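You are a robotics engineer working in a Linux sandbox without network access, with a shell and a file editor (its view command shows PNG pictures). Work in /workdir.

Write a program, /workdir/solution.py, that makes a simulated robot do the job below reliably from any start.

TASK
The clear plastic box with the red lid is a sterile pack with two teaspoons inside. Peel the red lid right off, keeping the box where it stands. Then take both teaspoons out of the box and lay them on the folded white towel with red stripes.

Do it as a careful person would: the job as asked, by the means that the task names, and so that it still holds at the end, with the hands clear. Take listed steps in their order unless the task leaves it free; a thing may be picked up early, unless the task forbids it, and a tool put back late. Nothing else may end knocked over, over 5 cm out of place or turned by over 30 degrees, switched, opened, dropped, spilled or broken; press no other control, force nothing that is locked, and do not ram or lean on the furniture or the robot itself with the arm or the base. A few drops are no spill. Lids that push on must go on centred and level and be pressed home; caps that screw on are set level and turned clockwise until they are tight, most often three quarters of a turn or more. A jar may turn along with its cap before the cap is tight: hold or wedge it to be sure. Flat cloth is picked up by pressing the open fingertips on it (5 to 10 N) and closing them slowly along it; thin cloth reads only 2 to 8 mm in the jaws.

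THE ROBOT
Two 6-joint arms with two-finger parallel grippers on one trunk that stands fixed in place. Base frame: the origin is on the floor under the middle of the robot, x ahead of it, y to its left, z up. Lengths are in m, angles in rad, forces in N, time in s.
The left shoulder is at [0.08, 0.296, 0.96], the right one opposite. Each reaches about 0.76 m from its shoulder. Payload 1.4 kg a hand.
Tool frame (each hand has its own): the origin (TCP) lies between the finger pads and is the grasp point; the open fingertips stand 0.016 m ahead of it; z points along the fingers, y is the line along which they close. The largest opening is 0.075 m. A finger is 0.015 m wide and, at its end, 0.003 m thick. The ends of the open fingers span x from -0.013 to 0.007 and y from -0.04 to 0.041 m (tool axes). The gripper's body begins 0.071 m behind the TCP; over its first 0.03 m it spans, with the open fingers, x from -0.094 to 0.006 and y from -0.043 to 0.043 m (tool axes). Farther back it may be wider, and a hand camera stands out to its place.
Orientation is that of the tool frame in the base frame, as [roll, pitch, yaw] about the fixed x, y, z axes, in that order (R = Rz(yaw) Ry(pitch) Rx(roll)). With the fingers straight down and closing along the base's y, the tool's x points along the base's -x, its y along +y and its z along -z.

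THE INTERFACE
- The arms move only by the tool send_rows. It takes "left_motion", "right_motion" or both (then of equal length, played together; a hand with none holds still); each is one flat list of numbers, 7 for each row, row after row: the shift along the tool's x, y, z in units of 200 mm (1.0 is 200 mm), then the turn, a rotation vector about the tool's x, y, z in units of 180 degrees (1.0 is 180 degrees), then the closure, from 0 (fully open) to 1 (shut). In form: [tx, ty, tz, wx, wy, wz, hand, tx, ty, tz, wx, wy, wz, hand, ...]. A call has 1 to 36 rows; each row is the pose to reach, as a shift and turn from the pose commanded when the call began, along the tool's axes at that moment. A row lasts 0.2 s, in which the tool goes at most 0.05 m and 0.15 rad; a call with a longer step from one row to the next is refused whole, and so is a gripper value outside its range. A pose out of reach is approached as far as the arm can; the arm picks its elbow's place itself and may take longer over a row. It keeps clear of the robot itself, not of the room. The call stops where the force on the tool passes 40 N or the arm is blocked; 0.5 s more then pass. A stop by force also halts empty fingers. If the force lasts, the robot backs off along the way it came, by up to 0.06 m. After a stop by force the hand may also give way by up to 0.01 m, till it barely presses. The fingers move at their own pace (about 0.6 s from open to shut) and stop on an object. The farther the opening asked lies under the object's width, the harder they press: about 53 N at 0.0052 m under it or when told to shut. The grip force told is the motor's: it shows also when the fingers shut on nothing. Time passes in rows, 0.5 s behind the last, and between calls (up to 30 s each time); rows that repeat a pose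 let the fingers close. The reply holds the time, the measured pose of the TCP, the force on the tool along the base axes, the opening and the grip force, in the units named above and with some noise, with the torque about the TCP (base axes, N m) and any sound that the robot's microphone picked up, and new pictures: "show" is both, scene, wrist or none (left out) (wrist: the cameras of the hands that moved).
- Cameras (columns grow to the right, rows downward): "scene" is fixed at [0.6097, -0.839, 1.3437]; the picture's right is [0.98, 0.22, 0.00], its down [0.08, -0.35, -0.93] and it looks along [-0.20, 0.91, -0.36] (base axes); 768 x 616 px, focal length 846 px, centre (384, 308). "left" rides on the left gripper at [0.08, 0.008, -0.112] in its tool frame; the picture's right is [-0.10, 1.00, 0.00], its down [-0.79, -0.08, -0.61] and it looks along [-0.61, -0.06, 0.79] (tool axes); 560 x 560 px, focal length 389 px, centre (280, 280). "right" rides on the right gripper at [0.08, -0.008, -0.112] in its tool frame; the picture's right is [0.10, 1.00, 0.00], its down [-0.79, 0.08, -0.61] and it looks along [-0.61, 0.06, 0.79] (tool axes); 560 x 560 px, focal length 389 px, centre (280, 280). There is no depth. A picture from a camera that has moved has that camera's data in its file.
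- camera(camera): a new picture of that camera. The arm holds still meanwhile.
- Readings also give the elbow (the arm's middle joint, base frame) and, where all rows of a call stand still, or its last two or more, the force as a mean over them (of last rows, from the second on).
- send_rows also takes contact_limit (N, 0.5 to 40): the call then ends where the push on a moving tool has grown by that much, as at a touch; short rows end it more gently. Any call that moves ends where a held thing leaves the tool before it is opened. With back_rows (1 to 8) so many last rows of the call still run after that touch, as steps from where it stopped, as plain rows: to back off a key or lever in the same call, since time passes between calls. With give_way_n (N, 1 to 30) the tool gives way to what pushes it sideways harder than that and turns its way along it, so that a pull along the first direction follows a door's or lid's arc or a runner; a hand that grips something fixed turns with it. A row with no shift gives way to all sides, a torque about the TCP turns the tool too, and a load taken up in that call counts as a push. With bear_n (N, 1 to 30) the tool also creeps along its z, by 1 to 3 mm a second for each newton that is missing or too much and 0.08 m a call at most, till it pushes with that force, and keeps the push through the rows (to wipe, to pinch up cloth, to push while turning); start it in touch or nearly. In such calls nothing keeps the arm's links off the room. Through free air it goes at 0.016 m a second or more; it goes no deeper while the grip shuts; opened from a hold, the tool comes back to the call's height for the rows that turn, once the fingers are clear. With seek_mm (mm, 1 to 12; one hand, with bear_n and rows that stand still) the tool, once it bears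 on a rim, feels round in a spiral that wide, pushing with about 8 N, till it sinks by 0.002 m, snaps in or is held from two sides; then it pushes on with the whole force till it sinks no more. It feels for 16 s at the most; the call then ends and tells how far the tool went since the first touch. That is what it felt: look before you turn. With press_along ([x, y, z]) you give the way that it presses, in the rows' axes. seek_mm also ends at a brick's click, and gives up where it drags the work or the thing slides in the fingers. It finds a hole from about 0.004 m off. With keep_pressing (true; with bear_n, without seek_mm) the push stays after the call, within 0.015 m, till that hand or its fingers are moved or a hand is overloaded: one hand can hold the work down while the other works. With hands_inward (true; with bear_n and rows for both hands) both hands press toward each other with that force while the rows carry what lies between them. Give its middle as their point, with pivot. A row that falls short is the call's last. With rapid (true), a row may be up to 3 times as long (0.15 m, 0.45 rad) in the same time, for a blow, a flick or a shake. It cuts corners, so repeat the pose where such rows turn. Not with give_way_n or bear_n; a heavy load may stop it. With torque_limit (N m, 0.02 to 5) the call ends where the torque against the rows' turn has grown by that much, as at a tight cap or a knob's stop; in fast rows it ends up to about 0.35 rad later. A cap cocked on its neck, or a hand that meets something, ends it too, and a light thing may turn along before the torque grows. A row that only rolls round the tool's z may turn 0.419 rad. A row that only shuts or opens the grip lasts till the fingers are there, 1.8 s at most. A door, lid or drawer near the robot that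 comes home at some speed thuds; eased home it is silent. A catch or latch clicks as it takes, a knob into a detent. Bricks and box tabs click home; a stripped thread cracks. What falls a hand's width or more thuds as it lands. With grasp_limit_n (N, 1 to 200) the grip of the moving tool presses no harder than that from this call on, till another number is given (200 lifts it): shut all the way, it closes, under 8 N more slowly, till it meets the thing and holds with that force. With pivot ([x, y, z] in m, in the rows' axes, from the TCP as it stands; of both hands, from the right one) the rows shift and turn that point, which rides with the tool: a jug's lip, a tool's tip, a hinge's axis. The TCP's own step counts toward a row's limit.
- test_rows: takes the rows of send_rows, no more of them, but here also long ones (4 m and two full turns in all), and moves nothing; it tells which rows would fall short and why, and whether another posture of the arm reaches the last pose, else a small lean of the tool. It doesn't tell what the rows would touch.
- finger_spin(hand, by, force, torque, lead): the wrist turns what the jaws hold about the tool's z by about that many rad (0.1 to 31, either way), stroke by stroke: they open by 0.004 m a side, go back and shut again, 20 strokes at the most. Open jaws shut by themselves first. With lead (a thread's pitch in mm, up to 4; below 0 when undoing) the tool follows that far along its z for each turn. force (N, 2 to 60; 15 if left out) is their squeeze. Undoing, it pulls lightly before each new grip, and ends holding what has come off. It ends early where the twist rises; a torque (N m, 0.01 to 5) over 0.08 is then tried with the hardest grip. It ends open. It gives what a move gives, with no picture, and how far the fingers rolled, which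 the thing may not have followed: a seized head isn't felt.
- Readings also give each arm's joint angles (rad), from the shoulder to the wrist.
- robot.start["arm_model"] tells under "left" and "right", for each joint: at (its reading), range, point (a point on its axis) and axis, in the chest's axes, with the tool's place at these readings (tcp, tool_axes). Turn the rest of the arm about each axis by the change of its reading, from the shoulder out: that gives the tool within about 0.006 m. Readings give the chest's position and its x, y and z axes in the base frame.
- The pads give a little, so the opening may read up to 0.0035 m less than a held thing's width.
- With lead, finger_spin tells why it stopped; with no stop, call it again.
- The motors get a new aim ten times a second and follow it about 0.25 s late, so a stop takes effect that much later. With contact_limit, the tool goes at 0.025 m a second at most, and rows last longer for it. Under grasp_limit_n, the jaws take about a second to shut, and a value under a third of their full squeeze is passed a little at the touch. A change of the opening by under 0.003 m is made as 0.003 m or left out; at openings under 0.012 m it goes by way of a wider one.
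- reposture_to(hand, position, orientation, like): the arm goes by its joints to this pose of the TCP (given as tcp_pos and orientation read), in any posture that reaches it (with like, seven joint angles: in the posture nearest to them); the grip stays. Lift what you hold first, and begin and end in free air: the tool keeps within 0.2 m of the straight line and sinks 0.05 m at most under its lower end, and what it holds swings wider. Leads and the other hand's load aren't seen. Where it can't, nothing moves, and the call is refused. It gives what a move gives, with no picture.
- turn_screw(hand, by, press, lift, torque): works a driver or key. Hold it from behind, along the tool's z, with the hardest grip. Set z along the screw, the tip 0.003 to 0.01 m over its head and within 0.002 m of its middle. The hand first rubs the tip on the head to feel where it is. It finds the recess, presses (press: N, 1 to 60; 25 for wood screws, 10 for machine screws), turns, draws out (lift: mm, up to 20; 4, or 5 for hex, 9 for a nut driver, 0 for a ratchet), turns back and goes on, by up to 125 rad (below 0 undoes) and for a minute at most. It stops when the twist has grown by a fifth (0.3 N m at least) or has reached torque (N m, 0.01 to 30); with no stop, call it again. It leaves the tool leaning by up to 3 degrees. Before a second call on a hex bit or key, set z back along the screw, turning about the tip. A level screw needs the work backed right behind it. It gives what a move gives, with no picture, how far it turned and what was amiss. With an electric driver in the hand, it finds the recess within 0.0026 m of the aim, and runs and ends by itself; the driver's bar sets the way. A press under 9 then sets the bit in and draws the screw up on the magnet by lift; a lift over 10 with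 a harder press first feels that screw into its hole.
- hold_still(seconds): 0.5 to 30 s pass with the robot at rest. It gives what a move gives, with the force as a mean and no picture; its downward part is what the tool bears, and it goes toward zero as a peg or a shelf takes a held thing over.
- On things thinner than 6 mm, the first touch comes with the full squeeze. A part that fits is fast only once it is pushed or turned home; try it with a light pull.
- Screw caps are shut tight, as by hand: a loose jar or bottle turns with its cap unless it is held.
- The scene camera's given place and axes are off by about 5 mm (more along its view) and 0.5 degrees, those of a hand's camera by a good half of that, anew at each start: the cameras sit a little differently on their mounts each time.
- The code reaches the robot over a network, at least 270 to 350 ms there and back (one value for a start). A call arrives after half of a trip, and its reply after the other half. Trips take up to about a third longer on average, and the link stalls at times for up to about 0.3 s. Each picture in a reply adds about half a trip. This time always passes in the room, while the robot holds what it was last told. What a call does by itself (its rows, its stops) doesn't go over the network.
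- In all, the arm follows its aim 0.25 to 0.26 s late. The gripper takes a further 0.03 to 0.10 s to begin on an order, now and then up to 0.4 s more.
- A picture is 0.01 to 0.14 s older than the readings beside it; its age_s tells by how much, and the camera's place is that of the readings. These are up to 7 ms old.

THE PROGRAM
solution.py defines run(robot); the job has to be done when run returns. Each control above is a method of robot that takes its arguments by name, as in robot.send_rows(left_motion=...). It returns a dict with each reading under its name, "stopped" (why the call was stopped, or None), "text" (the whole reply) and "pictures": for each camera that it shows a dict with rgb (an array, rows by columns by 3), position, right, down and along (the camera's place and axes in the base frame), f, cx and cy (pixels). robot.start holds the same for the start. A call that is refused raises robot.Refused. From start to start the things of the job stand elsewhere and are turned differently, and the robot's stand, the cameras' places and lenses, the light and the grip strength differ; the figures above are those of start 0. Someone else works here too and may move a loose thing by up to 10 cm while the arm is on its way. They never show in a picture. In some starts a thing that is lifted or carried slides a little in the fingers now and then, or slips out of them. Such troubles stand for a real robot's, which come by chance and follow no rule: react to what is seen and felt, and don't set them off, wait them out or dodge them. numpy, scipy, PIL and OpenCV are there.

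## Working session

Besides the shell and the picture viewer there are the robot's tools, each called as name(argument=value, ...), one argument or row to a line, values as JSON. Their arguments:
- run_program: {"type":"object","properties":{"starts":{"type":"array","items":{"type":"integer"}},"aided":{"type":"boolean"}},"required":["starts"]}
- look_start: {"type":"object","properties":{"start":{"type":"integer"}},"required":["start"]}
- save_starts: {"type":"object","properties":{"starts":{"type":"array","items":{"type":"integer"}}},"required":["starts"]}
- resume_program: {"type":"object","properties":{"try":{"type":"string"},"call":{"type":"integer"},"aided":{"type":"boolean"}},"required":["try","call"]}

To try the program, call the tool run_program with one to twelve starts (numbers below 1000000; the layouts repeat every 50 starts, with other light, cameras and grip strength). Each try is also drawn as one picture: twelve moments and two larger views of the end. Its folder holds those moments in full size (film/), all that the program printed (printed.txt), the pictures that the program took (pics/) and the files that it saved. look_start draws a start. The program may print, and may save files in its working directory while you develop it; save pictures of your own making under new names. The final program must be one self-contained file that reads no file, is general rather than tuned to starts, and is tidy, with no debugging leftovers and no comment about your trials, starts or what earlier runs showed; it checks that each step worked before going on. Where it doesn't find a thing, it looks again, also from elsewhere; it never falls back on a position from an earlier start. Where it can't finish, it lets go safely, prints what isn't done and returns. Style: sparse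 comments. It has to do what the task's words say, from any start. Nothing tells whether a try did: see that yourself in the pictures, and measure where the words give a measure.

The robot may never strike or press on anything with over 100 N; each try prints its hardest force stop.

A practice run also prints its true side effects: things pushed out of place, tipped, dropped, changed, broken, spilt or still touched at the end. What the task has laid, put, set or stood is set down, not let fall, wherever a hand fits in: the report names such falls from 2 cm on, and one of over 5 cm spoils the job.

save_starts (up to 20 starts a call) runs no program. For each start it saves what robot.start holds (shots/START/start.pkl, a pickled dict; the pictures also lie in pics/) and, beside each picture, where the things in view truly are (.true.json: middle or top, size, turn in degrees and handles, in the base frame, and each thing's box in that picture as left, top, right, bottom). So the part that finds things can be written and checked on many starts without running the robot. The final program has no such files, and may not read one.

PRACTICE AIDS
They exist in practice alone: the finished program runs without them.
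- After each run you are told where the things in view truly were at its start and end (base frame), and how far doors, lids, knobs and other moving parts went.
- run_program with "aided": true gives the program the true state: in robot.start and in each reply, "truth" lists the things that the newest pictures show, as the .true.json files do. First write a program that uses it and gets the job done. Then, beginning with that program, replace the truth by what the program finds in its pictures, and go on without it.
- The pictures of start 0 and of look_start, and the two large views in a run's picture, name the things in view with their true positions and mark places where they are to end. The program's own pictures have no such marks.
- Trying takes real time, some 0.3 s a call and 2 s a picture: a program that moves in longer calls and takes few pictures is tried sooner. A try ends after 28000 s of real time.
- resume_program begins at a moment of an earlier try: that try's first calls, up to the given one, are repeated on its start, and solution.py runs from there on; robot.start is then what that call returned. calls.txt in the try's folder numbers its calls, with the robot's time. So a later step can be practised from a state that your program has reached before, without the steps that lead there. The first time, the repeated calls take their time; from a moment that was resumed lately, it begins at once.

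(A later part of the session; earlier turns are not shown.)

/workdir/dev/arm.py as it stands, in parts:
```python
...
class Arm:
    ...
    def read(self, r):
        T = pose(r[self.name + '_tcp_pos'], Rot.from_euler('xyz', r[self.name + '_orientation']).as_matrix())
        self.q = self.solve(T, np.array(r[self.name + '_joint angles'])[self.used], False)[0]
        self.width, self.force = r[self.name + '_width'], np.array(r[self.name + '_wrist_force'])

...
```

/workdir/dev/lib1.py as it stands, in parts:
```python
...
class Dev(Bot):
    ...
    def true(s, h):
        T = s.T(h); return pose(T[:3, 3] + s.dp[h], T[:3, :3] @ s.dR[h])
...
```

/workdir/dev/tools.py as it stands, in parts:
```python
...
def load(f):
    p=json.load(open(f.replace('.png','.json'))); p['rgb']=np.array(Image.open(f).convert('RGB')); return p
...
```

```bash
cd /workdir; cat dev/arm.py dev/pre.py dev/e7.py
```

```text
PLAY = np.array([0.004, 0.009, 0.009, 0.007, 0.007, 0.006])

def twist(A, B):
    """Shift and turn from pose A to pose B, in the base axes."""
    return np.r_[B[:3, 3] - A[:3, 3], Rot.from_matrix(B[:3, :3] @ A[:3, :3].T).as_rotvec()]

def spin(w):
    return cv2.Rodrigues(np.asarray(w, float))[0]

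class Arm:
    def __init__(self, name, start):
        m = start['arm_model'][name]
        self.name = name
        self.used = [i for i, a in enumerate(m['axis']) if any(a)]
        chest = np.array(start['chest position'])
        self.axis = np.array([unit(m['axis'][i]) for i in self.used])
        self.point = np.array(m['point'])[self.used] + chest
        self.zero = np.array(m['at'])[self.used]
        self.lo, self.hi = np.array(m['range'])[self.used].T
        self.lo[2] = max(self.lo[2], 0.25)
        self.tool = pose(np.array(m['tcp']) + chest, Rot.from_matrix(np.array(m['tool_axes']).T).as_matrix())
        self.mount = nominal_mount(name)
        self.offset, self.shift = np.zeros(6), np.zeros(3)
        self.read(start)
        self.aim, self.grip = self.q.copy(), 0.0

    def chain(self, q):
        T, axes, points = np.eye(4), [], []
        for a, p, angle in zip(self.axis, self.point, q - self.zero):
            axes.append(T[:3, :3] @ a)
            points.append(T[:3, :3] @ p + T[:3, 3])
            R = spin(a * angle)
            T = T @ pose(p - R @ p, R)
        T = T @ self.tool
        return T, np.hstack([np.cross(axes, T[:3, 3] - np.array(points)), axes]).T

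    def solve(self, T, q, limits=True):
        weight = np.array([1, 1, 1, 0.2, 0.2, 0.2])
        for _ in range(40):
            E, J = self.chain(q)
            e, J = twist(E, T) * weight, J * weight[:, None]
            if np.abs(e).max() < 2e-5:
                break
            q = q + np.clip(np.linalg.solve(J.T @ J + 2e-5 * np.eye(6), J.T @ e), -0.3, 0.3)
            if limits:
                q = np.clip(q, self.lo + self.offset + 0.015, self.hi + self.offset - 0.015)
        return q, np.linalg.norm(e)

    def read(self, r):
        T = pose(r[self.name + '_tcp_pos'], Rot.from_euler('xyz', r[self.name + '_orientation']).as_matrix())
        self.q = self.solve(T, np.array(r[self.name + '_joint angles'])[self.used], False)[0]
        self.width, self.force = r[self.name + '_width'], np.array(r[self.name + '_wrist_force'])

    def at(self, q=None):
        """True pose of the TCP."""
        T = self.chain((self.q if q is None else q) + self.offset)[0]
        T[:3, 3] += self.shift
        return T

    def joints_for(self, T, q):
        q, err = self.solve(pose(T[:3, 3] - self.shift, T[:3, :3]), q + self.offset)
        return q - self.offset, err

    def learn(self, T):
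        """Take T as the true pose of the TCP now."""
        spread = np.array([0.01, 0.01, 0.015, 0.03, 0.03, 0.05, 0.003, 0.003, 0.003])
        for _ in range(2):
            J = np.hstack([self.chain(self.q + self.offset)[1], np.eye(6, 3)]) * spread
            x = spread * (np.linalg.pinv(J) @ twist(self.at(), T))
            self.offset, self.shift = self.offset + x[:6], self.shift + x[6:]

    def plan(self, goals, step=0.035, turn=0.11, start=None):
        """Joint aims along straight lines through the goals, leading each joint by its dead band."""
        q, prev, aims = self.q, self.at(), []
        lead = np.clip(self.aim - q, -PLAY, PLAY)
        for T in goals:
            d = twist(prev, T)
            n = max(1, int(np.ceil(max(np.linalg.norm(d[:3]) / step, np.linalg.norm(d[3:]) / turn))))
            for k in range(1, n + 1):
                nxt, err = self.joints_for(pose(prev[:3, 3] + d[:3] * k / n, spin(d[3:] * k / n) @ prev[:3, :3]), q)
                if err > 0.004:
                    raise ValueError(f'out of reach {err:.3f} {nxt}')
                lead = np.clip(lead + (nxt - q) * 8, -PLAY, PLAY)
                q = nxt
                aims.append(q + lead)
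            prev = T
        return aims

    def rows(self, aims):
        base, out, prev = np.linalg.inv(self.chain(self.aim)[0]), [], self.aim
        for aim in aims:
            d = twist(self.chain(prev)[0], self.chain(aim)[0])
            n = max(1, int(np.ceil(max(np.linalg.norm(d[:3]) / 0.047, np.linalg.norm(d[3:]) / 0.14))))
            for k in range(1, n + 1):
                D = base @ self.chain(prev + (aim - prev) * k / n)[0]
                out.append([*(D[:3, 3] / 0.2), *(Rot.from_matrix(D[:3, :3]).as_rotvec() / np.pi), self.grip])
            prev = aim
        return out

class Rig:
    def __init__(self, robot):
        self.robot, self.last = robot, robot.start
        self.left, self.right = Arm('left', robot.start), Arm('right', robot.start)
        self.B = None

    def take(self, r):
        self.last = r
        self.left.read(r); self.right.read(r)
        return r

    def say(self, arm, tag, goal=None):
        r = self.last; T = arm.at(); Tb = T if self.B is None else np.linalg.inv(self.B) @ T
        e = '' if goal is None else f' err={twist(goal, T)[:3]*1000}'
        with np.printoptions(precision=1):
            print(f"[{r['time']:.1f}] {tag} {arm.name} p={Tb[:3,3]*1000}{'' if goal is None else ' err='+str(twist(goal, T)[:3]*1000)} lead={twist(T, arm.at(arm.aim))[:3]*1000} F={arm.force} w={arm.width} g={r[arm.name+'_grasp_force']} {r['stopped'] or ''}")
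        extra = [l for l in r['text'].split('\n') if not l.startswith(('left', 'right', 'time', 'chest', 'stops so', 'stopped in'))]
        if extra: print('    ', extra)
        if r.get('truth'):
            s = '; '.join(f"{t['name']} {t['centre']} y{t['yaw']:.0f} t{t['tilt']}" for t in r['truth'] if t['name'] in ('lid', 'food box', 'teaspoon') and t['centre'][2] > 0.8)
            if s != getattr(self, 'told', None): print('      T:', s)
            self.told = s

    def send(self, arm, aims, free=True, **kw):
        while aims:
            part, aims = aims[:28], aims[28:]
            opts = kw if not aims else {k: v for k, v in kw.items() if k != 'show'}
            r = self.take(self.robot.send_rows(**{arm.name + '_motion': [float(v) for row in arm.rows(part) for v in row]}, **opts))
            arm.aim = part[-1]
            if r['stopped']:
                arm.aim = arm.q.copy()
                break
        if free:
            arm.aim = arm.q + np.clip(arm.aim - arm.q, -1.7 * PLAY, 1.7 * PLAY)
        return r

    def move(self, arm, *goals, width=None, step=0.035, turn=0.11, rest=1, tag='move', **kw):
        if width is not None:
            arm.grip = float(np.clip(1 - width / 0.075, 0, 1))
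        aims = arm.plan(goals, step, turn)
        r = self.send(arm, aims + aims[-1:] * rest, **kw)
        self.say(arm, tag, goals[-1])
        return r

    def push(self, arm, d, w=(0, 0, 0), n=4, rest=1, **kw):
        """Move the aim itself, for work in contact."""
        A = arm.at(arm.aim); q = arm.aim; aims = []
        for k in range(1, n + 1):
            q = arm.joints_for(pose(A[:3, 3] + np.array(d) * k / n, spin(np.array(w) * k / n) @ A[:3, :3]), q)[0]
            aims.append(q)
        r = self.send(arm, aims + aims[-1:] * rest, free=False, **kw)
        self.say(arm, 'push')
        return r

    def jaws(self, arm, width, **kw):
        arm.grip = float(np.clip(1 - width / 0.075, 0, 1))
        r = self.send(arm, [arm.aim] * 2, free=False, **kw)
        self.say(arm, 'jaws')
        return r

    def look(self, arm, sig=(0.02, 0.08), reaches=(25, 16, 10, 6, 4, 3, 3)):
        pic = self.last['pictures'][arm.name]
        C0 = np.linalg.inv(self.B) @ arm.at() @ arm.mount
        C, q, m = fit_lid(pic, C0, sig=sig, reaches=reaches)
        if C is None or q < 0.3:
            print('look failed', q); return None
        T = self.B @ C @ np.linalg.inv(arm.mount); d = twist(arm.at(), T)
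        arm.learn(T)
        with np.printoptions(precision=1):
            print(f'    look q={q:.2f} m={m:.2f} change={d[:3]*1000} {np.degrees(d[3:])} offset={np.degrees(arm.offset)} {arm.shift*1000}')
        return T, q

def fwd(yaw, dip):
    y, d = np.radians(yaw), np.radians(dip)
    return frame([np.cos(y) * np.cos(d), np.sin(y) * np.cos(d), -np.sin(d)], [-np.cos(y) * np.sin(d), -np.sin(y) * np.sin(d), -np.cos(d)])
def up(T, dz):
    return pose(T[:3, 3] + [0, 0, dz], T[:3, :3])

def prelude(robot):
    g = Rig(robot); L, R = g.left, g.right
    c = [t for t in robot.start['truth'] if t['name'] == 'lid'][0]['centre']; B = g.B = pose([c[0], c[1], 0.9], np.eye(3))
    for a in (L, R): g.move(a, up(a.at(), 0.13))
    for a, views in [(R, [((-0.12, -0.12, 0.16), fwd(45, 45)), ((-0.07, -0.12, 0.12), aim(75, 25, 1)), ((-0.05, -0.10, 0.09), aim(80, 15, 1))]),
                     (L, [((-0.13, 0.03, 0.15), fwd(-15, 55)), ((-0.11, 0, 0.12), fwd(0, 40)), ((-0.12, 0, 0.12), fwd(0, 25))])]:
        best = 0
        for i, (p, Rm) in enumerate(views):
            g.move(a, B @ pose(p, Rm), show='wrist', width=0.075)
            pic = g.last['pictures'][a.name]
            M, sc, e = fit_mount(a.name, pic); print('mount', M[:3, 3], sc, e)
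            if sc > best: best = sc; a.mount = M
            g.look(a)
        if a is R: g.move(R, B @ pose((-0.075, -0.12, 0.075), aim(90, 15, 1)), width=0.03)
    return g, L, R, B

def joints(g, a):
    r = g.last; J = a.chain(a.q)[1]
    print('     e', (a.aim - a.q), 'JtF', J.T @ np.r_[a.force, r[a.name + '_moment']], 'M', r[a.name + '_moment'], 'z', a.at()[:3, 2])

def tru(g, name):
    t = [t for t in g.last['truth'] if t['name'] == name][0]
    return pose([t['centre'][0], t['centre'][1], 0.9], rot([0, 0, 1], t['yaw']))

def settle(g, a, T, tol=0.0007, n=4):
    for _ in range(n):
        q = a.joints_for(T, a.q)[0]
        if np.linalg.norm(twist(T, a.at())[:3]) < tol: break
        d = q - a.q
        lead = np.clip(a.aim - a.q, -1.5 * PLAY, 1.5 * PLAY)
        lead = np.where(np.abs(d) < 0.0007, lead * 0.5, np.where(lead * d > 0, np.sign(d) * np.maximum(np.abs(lead), 0.7 * PLAY), np.sign(d) * 0.7 * PLAY))
        g.send(a, [q + lead] * 2, free=False)
        if np.linalg.norm(a.force) > 15: raise RuntimeError('blocked')
    g.say(a, 'settle', T)

KP = np.array([80, 80, 80, 10, 10, 10.])
def load_aim(a, q, force, point):
    T, J = a.chain(q + a.offset); r = point - a.at(q)[:3, 3]
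    return q + J.T @ np.r_[force, np.cross(r, force)] / KP

def both(g, aL, aR, n=3, rest=1, **kw):
    L, R = g.left, g.right; kws = {}
    for a, goal in ((L, aL), (R, aR)):
        base = np.linalg.inv(a.chain(a.aim)[0]); rows = []
        for k in list(range(1, n + 1)) + [n] * rest:
            D = base @ a.chain(a.aim + (goal - a.aim) * k / n)[0]
            rows += [*(D[:3, 3] / 0.2), *(Rot.from_matrix(D[:3, :3]).as_rotvec() / np.pi), a.grip]
        kws[a.name + '_motion'] = [float(v) for v in rows]
    r = g.take(g.robot.send_rows(**kws, **kw))
    L.aim, R.aim = (L.q.copy(), R.q.copy()) if r['stopped'] else (aL, aR)
    for a in (L, R): g.say(a, 'both'); print('     e', a.aim - a.q, 'q', a.q)
    return r

def run(robot):
    g, L, R, B = prelude(robot)
    Rm = fwd(-21, 5)
    H = pose(np.array([-0.056 + 0.0035, 0.0085 - 0.0045, 0.006]) - 0.016 * Rm[:, 2], Rm)
    g.move(L, B @ back(H, 0.055, 0.03), show='wrist')
    g.move(L, B @ back(H, 0.045, 0.006), step=0.01, show='wrist')
    for d in (0.02, 0.008, 0.0):
        T = back(H, d); T[2, 3] = H[2, 3]
        g.move(L, B @ T, step=0.004)
        robot.camera(camera='right')
        if tru(g, 'food box')[0, 3] - B[0, 3] > 0.0015 or np.linalg.norm(L.force) > 12: break
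    g.jaws(L, 0.0, grasp_limit_n=15)
    robot.camera(camera='right')
    if L.width < 0.05: return
    g.jaws(L, 0.0, grasp_limit_n=200)
    B = g.B = tru(g, 'food box')
    Rm = aim(80, 15, 1); G = pose(np.array([-0.045, -0.0425, 0.058]) - 0.016 * Rm[:, 2], Rm)
    g.move(R, B @ back(G, 0.03, 0.003), width=0.045, show='wrist')
    g.look(R, sig=(0.004, 0.02), reaches=(8, 5, 3, 3))
    g.move(R, B @ back(G, 0.015), B @ G, step=0.006, show='wrist')
    g.jaws(R, 0.0, show='wrist')
    qL, qR, P = L.q.copy(), R.q.copy(), (B @ [-0.045, -0.04, 0.055, 1])[:3]
    for fl, fr in ((5, 2), (7, 5), (8, 8), (8, 10), (8, 12), (8, 14), (9, 16)):
        r = both(g, load_aim(L, qL, np.array([0, 0, -fl]), P), load_aim(R, qR, np.array([0, 0, fr]), P), show='wrist')
        if 'pop' in r['text'] or r['stopped']: break
```

```bash
cd /workdir; cat dev/tools.py dev/g3.py dev/o1.py; cat mk.sh pp.sh mont.py; cat shots/0/pics/000_scene.true.json | head -c 3000
```

```text
exec(open('/workdir/dev/lib0.py').read()); exec(open('/workdir/dev/vis0.py').read())
from PIL import Image
import pickle, glob, os
def load(f):
    p=json.load(open(f.replace('.png','.json'))); p['rgb']=np.array(Image.open(f).convert('RGB')); return p
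def draw(pic,C,parts=None,k=2):
    im=cv2.resize(pic['rgb'],None,fx=k,fy=k,interpolation=cv2.INTER_CUBIC)
    X,n=outline(pic,C,parts or lid_parts())
    for u,v in project(pic,C,X): cv2.circle(im,(int(round((u+.5)*k-.5)),int(round((v+.5)*k-.5))),1,(0,255,0),-1)
    return im
def scatter(sets,xl=None,yl=None,title='',size=320):
    im=np.full((size,size,3),255,'u1')
    X=np.concatenate([s[0] for s in sets]); Y=np.concatenate([s[1] for s in sets])
    xl=xl or np.abs(X).max()*1.05; yl=yl or np.abs(Y).max()*1.05
    im[size//2]=200; im[:,size//2]=200; im[0]=0; im[:,0]=0
    for (x,y),c in zip(sets,[(255,0,0),(0,160,0),(0,0,255),(0,0,0),(200,0,200),(0,170,170)]*5):
        for a,b in zip(x,y): cv2.circle(im,(int(size/2*(1+a/xl)),int(size/2*(1-b/yl))),2,c,-1)
    cv2.putText(im,f'{title} x{xl:.3f} y{yl:.3f}',(4,14),0,0.45,(0,0,0)); return im
exec(open('/workdir/dev/lib1.py').read()); exec(open('/workdir/dev/arm.py').read())
exec(open('/workdir/dev/tools.py').read())
data=pickle.load(open('/workdir/dev/g1.pkl','rb'))
for key,(start,B,Mrep,views) in data.items():
    if len(views)<6: continue
    h=key[1]; A=Arm(h,start)
    M0=max([v['fm'] for v in views],key=lambda t:t[1])[0]
    qh=A.solve(B@pose([-0.066,0.008,0.005],fwd(-21,5)),np.array([0.5,0.4,2.6,-1.2,1.8,0]))[0] if h=='left' else A.solve(B@pose([-0.045,-0.057,0.063],aim(80,15,1)),np.array([0.4,0.5,1.8,-0.4,0.6,1.1]))[0]
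    q0=A.solve(B@pose([-0.066,0.0,0.005],fwd(0,3)),np.array([0.5,0.4,2.6,-1.2,1.8,0]))[0] if h=='left' else qh
    for name,sub,s1 in [('all',views,0.05),('all',views,0.007),('all',views,0.001),('v0',views[:1],0.007),('v0,1',views[:2],0.007),('v0,3,4',[views[0],views[3],views[4]],0.007)]:
        sig=np.r_[[s1]*3,[0.05]*3,[0.015]*3,[0.001]*3,[0.006]*3]
        def cam(x,v):
            T=pose(x[6:9],np.eye(3))@A.chain(v['q']+x[:6])[0]
            return np.linalg.inv(B)@T@M0@pose(x[9:12],spin(x[12:15]))
        def res(y):
            x=y*sig
            return np.r_[np.concatenate([(((project(v['pic'],cam(x,v),v['X'])-v['e'])*v['n']).sum(1))[::3]*0.5 for v in sub]),y]
        r=least_squares(res,np.zeros(len(sig)),loss='soft_l1',max_nfev=25); x=r.x*sig
        E=lambda q: (twist(A.chain(q)[0],pose(x[6:9],np.eye(3))@A.chain(q+x[:6])[0])[:3])*1000
        with np.printoptions(precision=1):
            print(key,name,s1,'px %.2f'%(2*np.median(np.abs(r.fun[:-len(sig)]))),'off',np.degrees(x[:6]),'sh',x[6:9]*1000,'m',x[9:12]*1000,np.degrees(x[12:15]),'hold',E(qh),E(q0))
    if key==(0,'left'):
        A.offset=np.radians([0.9,-1.1,0.3,-2,1.4,4.2]); A.shift=np.array([-9.7,-0.5,-4.1])/1000
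        print('   used', twist(A.chain(qh)[0],A.at(qh))[:3]*1000, twist(A.chain(q0)[0],A.at(q0))[:3]*1000)
exec(open('/workdir/dev/tools.py').read())
def flat(pic,C,z,x0,y0,nx,ny,res):
    X,Y=np.meshgrid(x0+res*np.arange(nx),y0+res*np.arange(ny))
    uv=project(pic,C,np.column_stack([X.ravel(),Y.ravel(),np.full(X.size,z)])).astype(np.float32).reshape(ny,nx,2)
    return cv2.remap(pic['rgb'],uv[...,0],uv[...,1],cv2.INTER_LINEAR)
ims=[]
for st in range(30):
    p=pickle.load(open(f'/workdir/shots/{st}/start.pkl','rb'))['pictures']['scene']
    tr=json.load(open(f'/workdir/shots/{st}/pics/000_scene.true.json'))['things']
    c=[t for t in tr if t['name']=='lid'][0]['centre']
    im=flat(p,cam_pose(p),0.91,c[0]-0.17,c[1]-0.65,150,340,0.003)[::-1].copy()
    cv2.putText(im,str(st),(2,14),0,0.5,(255,255,0),2); ims.append(im)
Image.fromarray(np.vstack([np.hstack(ims[i:i+10]) for i in (0,10,20)])).save('/workdir/pics/m.png')
#!/bin/bash
# usage: mk.sh body.py [libs...]
cd /workdir/dev; b=$1; shift
cat lib0.py "$@" $b > /workdir/solution.py
#!/bin/bash
grep -v 'joints allow a turn[^,]*, [-0-9.]*\]"\]$' $1/printed.txt | grep -v '^        ' | cut -c1-${2:-240}
import sys,glob
from PIL import Image, ImageDraw
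# mont.py out cols size files...
out,cols,size=sys.argv[1],int(sys.argv[2]),int(sys.argv[3]); fs=sys.argv[4:]
rows=(len(fs)+cols-1)//cols
W=Image.new('RGB',(cols*size,rows*size))
for i,f in enumerate(fs):
    im=Image.open(f).convert('RGB'); k=size/max(im.size); im=im.resize((int(im.size[0]*k),int(im.size[1]*k)),Image.LANCZOS)
    ImageDraw.Draw(im).text((4,4),'/'.join(f.split('/')[-3::2]),fill=(255,255,0))
    W.paste(im,(size*(i%cols),size*(i//cols)))
W.save(out)
{"time_s": 0.0, "things": [{"name": "food box", "centre": [0.5, 0.08, 0.93], "size": [0.162, 0.09, 0.061], "yaw": 0.0, "tilt": 0, "foot_top_z": [0.9, 0.961], "box": [403, 364, 533, 410]}, {"name": "teaspoon", "centre": [0.5, 0.092, 0.912], "size": [0.14, 0.029, 0.014], "yaw": 1.0, "tilt": 23, "foot_top_z": [0.899, 0.924], "handles": [[0.481, 0.092, 0.911]], "box": [413, 374, 528, 388]}, {"name": "folded tea towel", "centre": [0.527, -0.12, 0.908], "size": [0.158, 0.164, 0.017], "yaw": 149.0, "tilt": 0, "foot_top_z": [0.899, 0.917], "box": [355, 423, 578, 550]}, {"name": "teaspoon", "centre": [0.5, 0.068, 0.911], "size": [0.14, 0.029, 0.014], "yaw": 1.0, "tilt": 9, "foot_top_z": [0.902, 0.921], "handles": [[0.481, 0.067, 0.911]], "box": [409, 384, 527, 400]}, {"name": "lid", "centre": [0.5, 0.08, 0.959], "size": [0.17, 0.098, 0.017], "yaw": 0.0, "tilt": 0, "foot_top_z": [0.951, 0.968], "box": [394, 323, 544, 377]}, {"name": "cutlery drawer", "centre": [0.573, 0.356, 0.726], "handles": [[0.377, 0.36, 0.823]], "moves": "slides", "axis": [-1.0, 0.0, 0.0], "now": 0.0, "shut_open": [0.0, 0.42]}, {"name": "mug", "centre": [0.67, 0.265, 0.947], "size": [0.116, 0.078, 0.095], "yaw": -150.0, "tilt": 0, "foot_top_z": [0.9, 0.995], "handles": [[0.624, 0.238, 0.955]], "box": [575, 269, 661, 350]}, {"name": "mug", "centre":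 [0.68, 0.14, 0.947], "size": [0.116, 0.078, 0.095], "yaw": 160.0, "tilt": 0, "foot_top_z": [0.9, 0.995], "handles": [[0.63, 0.158, 0.955]], "box": [579, 304, 680, 402]}, {"name": "crockery cupboard door", "centre": [0.377, -0.232, 0.475], "handles": [[0.377, -0.012, 0.823]], "moves": "turns", "axis": [0.0, 0.0, 1.0], "pivot": [0.37, -0.514, 0.5], "now": 0.0, "shut_open": [0.0, 100.0]}]}
```

View /workdir/start0/pics/000_scene.png

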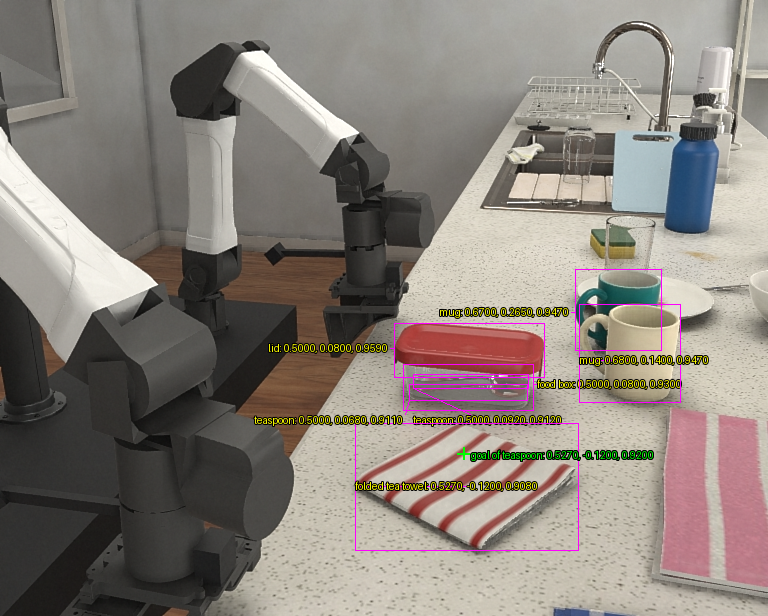

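```bash
cd /workdir; ./pp.sh runs/015_start0 220 | tail -60; ls runs/015_start0 runs/015_start0/pics; cat runs/015_start0/calls.txt | cut -c1-150 | tail -30
```

```text
[1.7] move left p=[-205.2  167.3  119. ] err=[-0.1  0.7 -0.4] lead=[ 0.8 -0.8  0.6] F=[-3.9  2.1 -1.8] w=0.0751 g=0.0 
      T: food box [0.5, 0.08, 0.93] y0 t0; teaspoon [0.5, 0.092, 0.912] y1 t23; teaspoon [0.5, 0.068, 0.911] y1 t9; lid [0.5, 0.08, 0.959] y0 t0
[3.6] move right p=[-209.5 -457.2  113.8] err=[-2.7  1.  -0.7] lead=[ 1.9 -1.   0.1] F=[-1.9  1.2 -2.2] w=0.0751 g=0.0 
[6.9] move right p=[-119.2 -119.8  161.1] err=[0.8 0.2 1.1] lead=[ 2.1  2.3 -0.2] F=[-1.7 -2.4 -2. ] w=0.0751 g=0.0 
mount [ 0.0752 -0.0049 -0.1092] 0.79952866 0.7881086221957787
    look q=0.99 m=0.10 change=[ 2.8 -5.8 -8.4] [-2.4  1.4 -1.5] offset=[-0.2  0.7  0.1  1.8  1.7  0.3] [3.3 2.2 1.5]
[10.9] move right p=[ -68.6 -121.1  120.5] err=[ 1.4 -1.1  0.5] lead=[-1.5 -0.1 -5.6] F=[-0.3  0.   2.8] w=0.0751 g=0.1 
mount [ 0.0745 -0.0055 -0.1058] 0.6359604 4.051745353623772
    look q=0.88 m=0.11 change=[0.5 3.3 1.8] [-0.   0.2  0.2] offset=[ 0.1  0.8 -0.2  2.1  1.8  0.4] [4.5 3.4 2.3]
[12.7] move right p=[-49.3 -99.7  91.3] err=[0.7 0.3 1.3] lead=[-4.2  1.  -6.8] F=[ 0.1 -0.4  1.8] w=0.0751 g=0.2 
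mount [ 0.075  -0.0047 -0.1087] 0.80198884 0.9161171568339626
    look q=0.85 m=0.09 change=[ 1.4 -2.2  0. ] [0.1 0.2 0. ] offset=[-0.1  0.8 -0.3  2.3  1.5  0.4] [5.5 2.6 2.3]
[14.5] move right p=[ -72.2 -120.4   74.6] err=[ 2.8 -0.4 -0.4] lead=[-1.2 -0.7 -0.4] F=[-7.6  0.5 -1.5] w=0.0305 g=0.0 
[17.0] move left p=[-132.    30.4  151.3] err=[-2.   0.4  1.3] lead=[ 0.6  0.5 -0.8] F=[ 0.6  0.6 -0.5] w=0.0751 g=0.1 
mount [ 0.0752  0.0105 -0.1109] 0.8550925 1.045936728837205
    look q=0.97 m=0.08 change=[-7.2 -8.7  6.5] [-3.8 -2.3  2.9] offset=[ 0.9 -1.2  0.2 -2.2  0.7  4.2] [-9.3  0.6 -3.9]
[19.0] move left p=[-109.8   -0.1  118.9] err=[ 0.2 -0.1 -1.1] lead=[-0.5 -0.6 -4.4] F=[ 1.9 -1.6  2.1] w=0.0751 g=0.1 
mount [ 0.0727  0.0123 -0.1023] 0.5472658 5.4498866638067796
    look q=0.82 m=0.11 change=[-0.3  1.2 -2.3] [ 0.1 -0.1  0.2] offset=[ 0.8 -1.2  0.5 -2.5  0.8  4.2] [-9.8  1.4 -4.9]
[21.0] move left p=[-119.9   -1.   120.7] err=[ 0.1 -1.   0.7] lead=[-1.5  1.9  0.5] F=[ 1.7 -2.6  0.5] w=0.0751 g=0.1 
mount [ 0.0723  0.0118 -0.1004] 0.59722847 4.3582701805214015
    look q=0.83 m=0.11 change=[-0.  -0.8  0.7] [0.5 0.  0.3] offset=[ 0.9 -1.1  0.3 -2.   1.4  4.2] [-9.7 -0.5 -4.2]
[23.4] move left p=[-118.8   27.6   39.8] err=[-0.3 -1.7 -2.4] lead=[-1.   3.5 -2.5] F=[-0.5 -1.2  2.8] w=0.0751 g=0.0 
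[25.2] move left p=[-107.8   25.1   16.5] err=[ 1.4 -0.7 -0.8] lead=[ 1.1 -0.2  1. ] F=[-3.7  0.1  2.2] w=0.0751 g=0.1 
[27.9] move left p=[-85.1  15.6   8.7] err=[ 0.9 -1.3  1.3] lead=[ 1.8  0.4 -0.4] F=[-3.1  1.2  2.9] w=0.0751 g=0.0 
[30.0] move left p=[-73.4  11.6   9.2] err=[ 1.5 -1.   1.8] lead=[ 0.6  0.6 -3.7] F=[-2.4 -0.1  0.9] w=0.0751 g=0.0 
[32.0] move left p=[-65.8   8.4   9.2] err=[ 1.6 -1.3  1.8] lead=[ 0.7  1.  -3.4] F=[-2.2  0.6  1.6] w=0.0751 g=0.1 
[34.6] jaws left p=[-66.6   8.4   5.7] lead=[1.4 1.  0.1] F=[-1.5  1.   2.6] w=0.0635 g=12.4 
      T: food box [0.5, 0.08, 0.93] y0 t0; teaspoon [0.5, 0.093, 0.911] y1 t22; teaspoon [0.5, 0.068, 0.911] y1 t10; lid [0.5, 0.08, 0.959] y0 t0
[36.4] jaws left p=[-66.3   8.3   5.6] lead=[1.1 1.1 0.2] F=[-2.8  1.2  2. ] w=0.0629 g=51.0 
      T: food box [0.5, 0.08, 0.93] y0 t0; teaspoon [0.5, 0.092, 0.911] y1 t22; teaspoon [0.5, 0.067, 0.911] y1 t10; lid [0.5, 0.08, 0.959] y0 t0
[37.9] move right p=[-51.2 -86.   70.5] err=[ 1.5  0.3 -2.4] lead=[-2.6  1.  -3.2] F=[2.3 0.2 0.6] w=0.0446 g=0.0 
    look q=0.91 m=0.27 change=[-0.7  1.1 -0.6] [ 0.2 -0.2 -0.8] offset=[-0.1  0.8  0.1  0.8  2.1  1.4] [2.9 3.2 1.2]
[40.5] move right p=[-46.  -57.4  63.3] err=[1.7 0.3 1.2] lead=[ 0.3  2.1 -2.2] F=[-4.1 -1.3  0.3] w=0.0446 g=0.0 
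      T: food box [0.5, 0.08, 0.93] y0 t0; teaspoon [0.5, 0.092, 0.911] y1 t21; teaspoon [0.5, 0.067, 0.911] y1 t10; lid [0.5, 0.08, 0.959] y0 t0
[42.4] jaws right p=[-43.9 -56.8  64. ] lead=[-1.8  1.5 -2.9] F=[-0.7 -1.4  1. ] w=0.0165 g=52.8 
      T: food box [0.501, 0.081, 0.931] y1 t1; teaspoon [0.501, 0.093, 0.912] y2 t19; teaspoon [0.501, 0.068, 0.912] y2 t15; lid [0.501, 0.081, 0.96] y1 t1
[44.2] both left p=[-67.    8.1   4.3] lead=[-17.1  12.9 -48.6] F=[0.1 0.5 5.6] w=0.0621 g=48.1 
     e [-0.0006  0.0313  0.0232  0.1279  0.0028 -0.017 ] q [ 0.5647  0.3609  2.6448 -1.2882  1.7544 -0.0548]
[44.2] both right p=[-43.3 -57.6  64.4] lead=[ 0.   2.1 11.7] F=[-0.5  0.3 -2.4] w=0.0165 g=52.9 
     e [ 0.0017 -0.0104 -0.0081 -0.024  -0.0168  0.0107] q [ 0.3616  0.5508  1.844  -0.3785  0.5624  1.1345]
[47.2] both left p=[-66.7   9.7   4.9] lead=[0. 0. 0.] F=[ 0.5 -0.1  0.1] w=0.0594 g=46.1 stopped in row 4 (left hand): the arm was blocked; the commanded pose is now the measured one
     ['heard: pop']
      T: food box [0.504, 0.081, 0.931] y1 t1; teaspoon [0.503, 0.093, 0.912] y2 t19; teaspoon [0.504, 0.068, 0.912] y2 t19; lid [0.504, 0.082, 0.975] y1 t1
     e [0. 0. 0. 0. 0. 0.] q [ 0.5642  0.3712  2.6504 -1.317   1.7593 -0.0658]
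[47.2] both right p=[-40.3 -56.7  77.3] lead=[0. 0. 0.] F=[-0.6  0.3  0.1] w=0.0162 g=53.0 stopped in row 4 (left hand): the arm was blocked; the commanded pose is now the measured one
     ['heard: pop']
     e [0. 0. 0. 0. 0. 0.] q [ 0.3584  0.5446  1.8211 -0.388   0.5419  1.1385]
runs/015_start0:
calls.txt
film
film.png
pics
printed.txt
solution.py

runs/015_start0/pics:
000_left.json
000_left.png
000_right.json
000_right.png
000_scene.json
000_scene.png
003_right.json
003_right.png
005_right.json
005_right.png
006_right.json
006_right.png
009_left.json
009_left.png
010_left.json
010_left.png
012_left.json
012_left.png
013_left.json
013_left.png
014_left.json
014_left.png
017_right.json
017_right.png
019_right.json
019_right.png
022_right.json
022_right.png
024_right.json
024_right.png
027_right.json
027_right.png
028_right.json
028_right.png
029_right.json
029_right.png
031_left.json
031_left.png
031_right.json
031_right.png
032_left.json
032_left.png
032_right.json
032_right.png
1 1.7 s send_rows
2 3.6 s send_rows
3 6.9 s send_rows
4 10.9 s send_rows
5 12.7 s send_rows
6 14.5 s send_rows
7 17.0 s send_rows
8 19.0 s send_rows
9 21.0 s send_rows
10 23.4 s send_rows
11 25.2 s send_rows
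12 27.9 s send_rows
13 28.2 s camera
14 30.0 s send_rows
15 30.4 s camera
16 32.0 s send_rows
17 32.4 s camera
18 34.6 s send_rows
19 35.0 s camera
20 36.4 s send_rows
21 37.9 s send_rows
22 40.5 s send_rows
23 42.4 s send_rows
24 44.2 s send_rows
25 47.2 s send_rows
```

View /workdir/runs/015_start0/film.png

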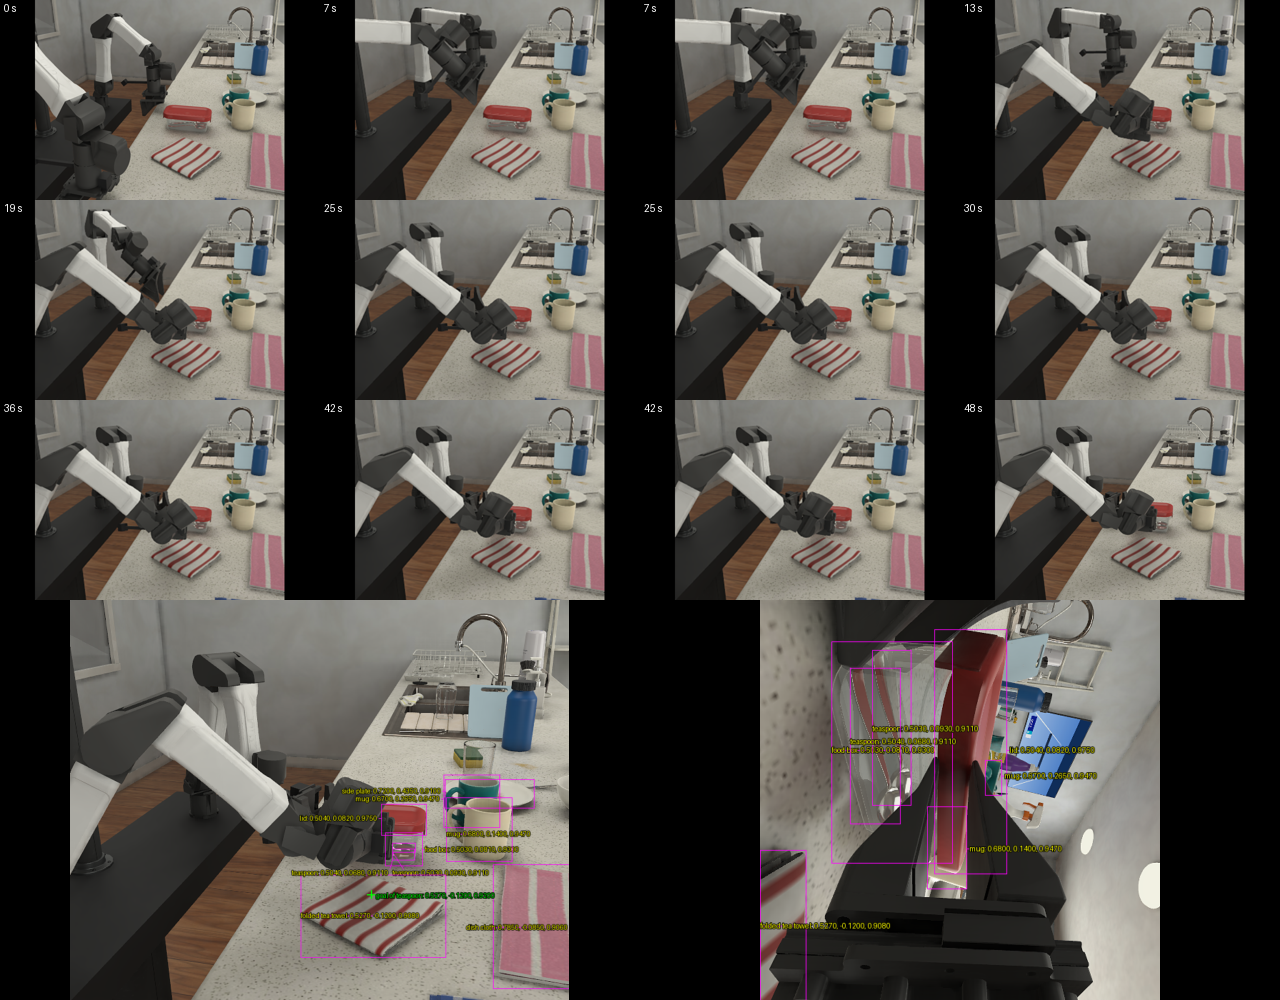

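```bash
cd /workdir; P=runs/015_start0/pics; python3 mont.py pics/m.png 4 400 $P/003_right.png $P/006_right.png $P/009_left.png $P/014_left.png $P/022_right.png $P/024_right.png $P/032_left.png $P/032_right.png; python3 - <<'E'
import pickle,json,numpy as np
for st in range(30):
    tr=json.load(open(f'/workdir/shots/{st}/pics/000_scene.true.json'))['things']
    l=[t for t in tr if t['name']=='lid'][0]; t=[t for t in tr if 'towel' in t['name']][0]
    sp=[t for t in tr if t['name']=='teaspoon']
    s=pickle.load(open(f'/workdir/shots/{st}/start.pkl','rb'))
    print(st,l['centre'][:2],np.round(np.array(t['centre'][:2])-l['centre'][:2],3),t['yaw'],s['chest position'],[(np.round(np.array(x['centre'][:2])-l['centre'][:2],3).tolist(),x['yaw'],x['tilt']) for x in sp])
E
```

```text
0 [0.5, 0.08] [ 0.027 -0.2  ] 149.0 [0.0, -0.0001, 0.9598] [([0.0, 0.012], 1.0, 23), ([0.0, -0.012], 1.0, 9)]
1 [0.55, 0.13] [-0.06  -0.321] -176.0 [0.0001, -0.0, 0.9601] [([0.0, 0.012], 1.0, 23), ([0.0, -0.012], 1.0, 9)]
2 [0.5, 0.13] [-0.035 -0.296] 66.0 [0.0001, -0.0, 0.9599] [([0.0, 0.012], 1.0, 23), ([0.0, -0.012], 1.0, 9)]
3 [0.55, 0.13] [-0.078 -0.324] -26.0 [-0.0, 0.0001, 0.9601] [([0.0, 0.012], 1.0, 23), ([0.0, -0.012], 1.0, 9), ([0.012, 0.245], 0.0, 0)]
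4 [0.55, 0.13] [-0.036 -0.219] 107.0 [-0.0001, 0.0, 0.96] [([0.0, 0.012], 1.0, 23), ([0.0, -0.012], 1.0, 9)]
5 [0.5, 0.13] [-0.065 -0.335] -4.0 [0.0, 0.0, 0.9599] [([0.0, 0.012], 1.0, 23), ([0.0, -0.012], 1.0, 9)]
6 [0.55, 0.13] [-0.082 -0.239] 111.0 [-0.0002, -0.0, 0.9599] [([0.0, 0.012], 1.0, 23), ([0.0, -0.012], 1.0, 9)]
7 [0.5, 0.08] [-0.056 -0.168] 82.0 [0.0002, -0.0002, 0.9602] [([0.0, 0.012], 1.0, 23), ([0.0, -0.012], 1.0, 9)]
8 [0.5, 0.13] [-0.046 -0.188] -78.0 [-0.0001, -0.0001, 0.9599] [([0.0, 0.012], 1.0, 23), ([0.0, -0.012], 1.0, 9)]
9 [0.5, 0.18] [-0.038 -0.274] 136.0 [0.0, -0.0, 0.9602] [([0.0, 0.012], 1.0, 23), ([0.0, -0.012], 1.0, 9)]
10 [0.55, 0.13] [ 0.047 -0.191] -2.0 [0.0001, 0.0002, 0.96] [([0.0, 0.012], 1.0, 23), ([0.0, -0.012], 1.0, 9)]
11 [0.5, 0.18] [-0.02  -0.354] 65.0 [-0.0001, 0.0, 0.9599] [([0.0, 0.012], 1.0, 23), ([0.0, -0.012], 1.0, 9)]
12 [0.55, 0.13] [-0.032 -0.286] 175.0 [-0.0001, -0.0, 0.9601] [([0.0, 0.012], 1.0, 23), ([0.0, -0.012], 1.0, 9)]
13 [0.55, 0.13] [ 0.019 -0.179] 10.0 [-0.0, -0.0002, 0.9599] [([0.0, 0.012], 1.0, 23), ([0.0, -0.012], 1.0, 9)]
14 [0.5, 0.08] [ 0.016 -0.206] -160.0 [0.0001, 0.0001, 0.9599] [([0.0, 0.012], 1.0, 23), ([0.0, -0.012], 1.0, 9)]
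15 [0.55, 0.13] [-0.024 -0.159] 98.0 [-0.0001, -0.0, 0.9601] [([0.0, 0.012], 1.0, 23), ([0.0, -0.012], 1.0, 9)]
16 [0.55, 0.13] [-0.06  -0.221] 127.0 [0.0, 0.0002, 0.96] [([0.0, 0.012], 1.0, 23), ([0.0, -0.012], 1.0, 9)]
17 [0.55, 0.13] [-0.053 -0.348] -103.0 [-0.0, -0.0001, 0.9601] [([0.0, 0.012], 1.0, 23), ([0.0, -0.012], 1.0, 9)]
18 [0.55, 0.13] [ 0.065 -0.183] 138.0 [-0.0001, 0.0001, 0.9599] [([0.0, 0.012], 1.0, 23), ([0.0, -0.012], 1.0, 9)]
19 [0.5, 0.08] [ 0.019 -0.174] -93.0 [0.0, 0.0, 0.9601] [([0.0, 0.012], 1.0, 23), ([0.0, -0.012], 1.0, 9)]
20 [0.5, 0.08] [-0.022 -0.286] -112.0 [-0.0, -0.0, 0.9601] [([0.0, 0.012], 1.0, 23), ([0.0, -0.012], 1.0, 9)]
21 [0.55, 0.18] [-0.083 -0.303] -42.0 [0.0002, -0.0001, 0.9599] [([0.0, 0.012], 1.0, 23), ([0.0, -0.012], 1.0, 9)]
22 [0.55, 0.13] [ 0.067 -0.207] 148.0 [-0.0001, 0.0, 0.96] [([0.0, 0.012], 1.0, 23), ([0.0, -0.012], 1.0, 9)]
23 [0.55, 0.18] [-0.063 -0.28 ] -40.0 [0.0001, -0.0001, 0.96] [([0.0, 0.012], 1.0, 23), ([0.0, -0.012], 1.0, 9)]
24 [0.55, 0.13] [-0.072 -0.245] 5.0 [-0.0, 0.0001, 0.9598] [([0.0, 0.012], 1.0, 23), ([0.0, -0.012], 1.0, 9)]
25 [0.55, 0.13] [-0.043 -0.19 ] 22.0 [0.0, 0.0001, 0.96] [([0.0, 0.012], 1.0, 23), ([0.0, -0.012], 1.0, 9)]
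26 [0.5, 0.18] [-0.019 -0.161] -104.0 [-0.0, 0.0001, 0.9601] [([0.0, 0.012], 1.0, 23), ([0.0, -0.012], 1.0, 9)]
27 [0.55, 0.08] [ 0.029 -0.22 ] 124.0 [-0.0001, -0.0, 0.96] [([0.0, 0.012], 1.0, 23), ([0.0, -0.012], 1.0, 9)]
28 [0.55, 0.13] [-0.077 -0.232] 82.0 [-0.0, -0.0001, 0.9601] [([0.0, 0.012], 1.0, 23), ([0.0, -0.012], 1.0, 9)]
29 [0.55, 0.08] [-0.042 -0.19 ] -8.0 [-0.0, -0.0001, 0.9599] [([0.0, 0.012], 1.0, 23), ([0.0, -0.012], 1.0, 9)]
```

View /workdir/pics/m.png

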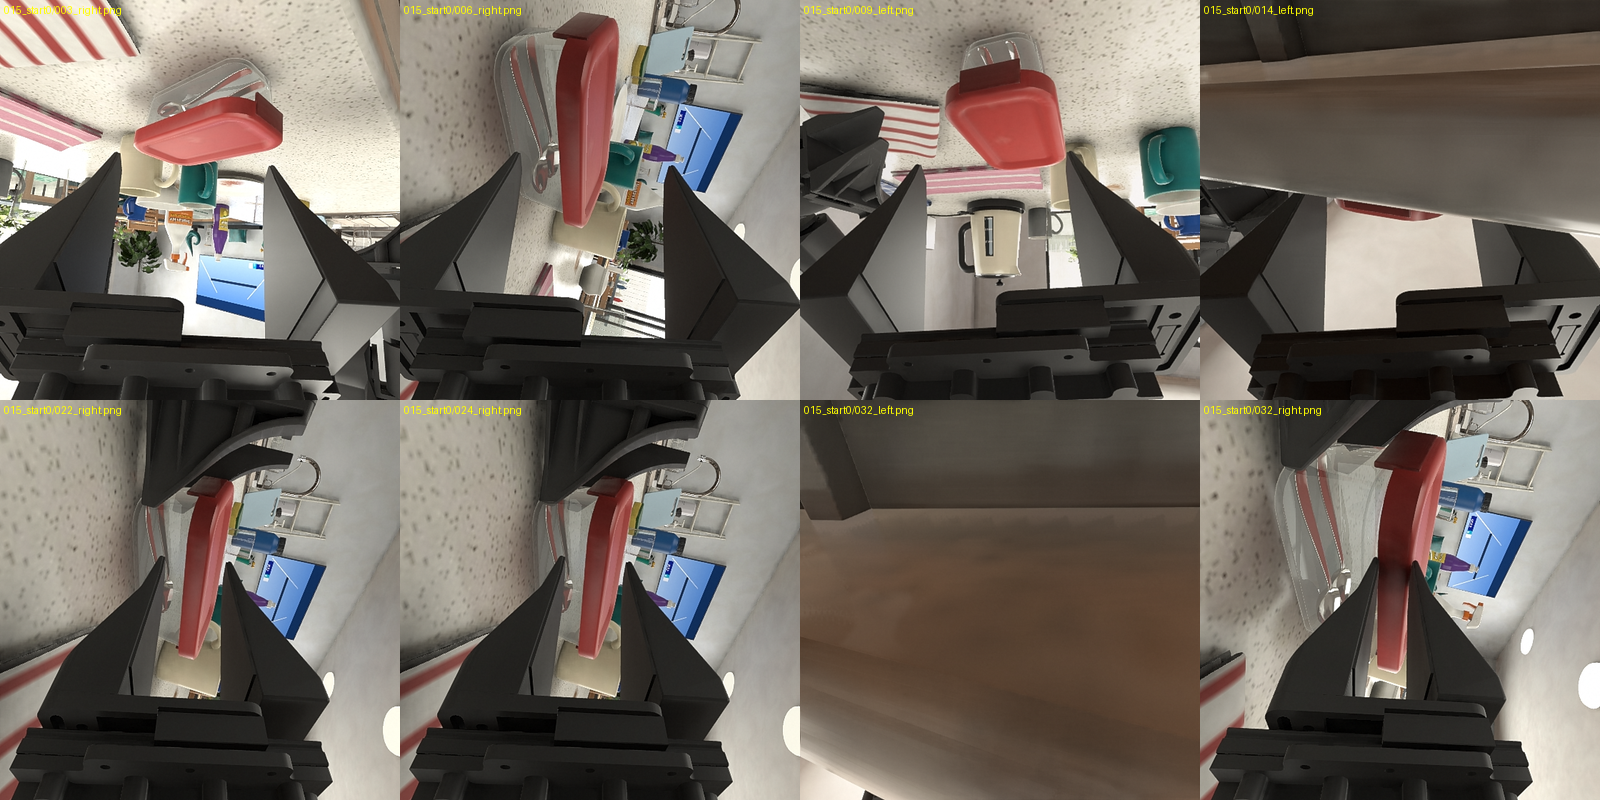

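```bash
cd /workdir; cat > dev/quiet.py <<'E'

import builtins, traceback
_log = open('log.txt', 'w')
def print(*a, **k):
    builtins.print(*a, file=_log, **k); _log.flush()
_run = run
def run(robot):
    try:
        _run(robot)
    except Exception:
        print(traceback.format_exc()); builtins.print(traceback.format_exc()[-300:])
E
cat dev/e7.py dev/quiet.py > dev/e8.py; ./mk.sh e8.py vis0.py lib1.py arm.py pre.py; python3 -c "import ast;ast.parse(open('solution.py').read())"
```

```text
(no output)
```

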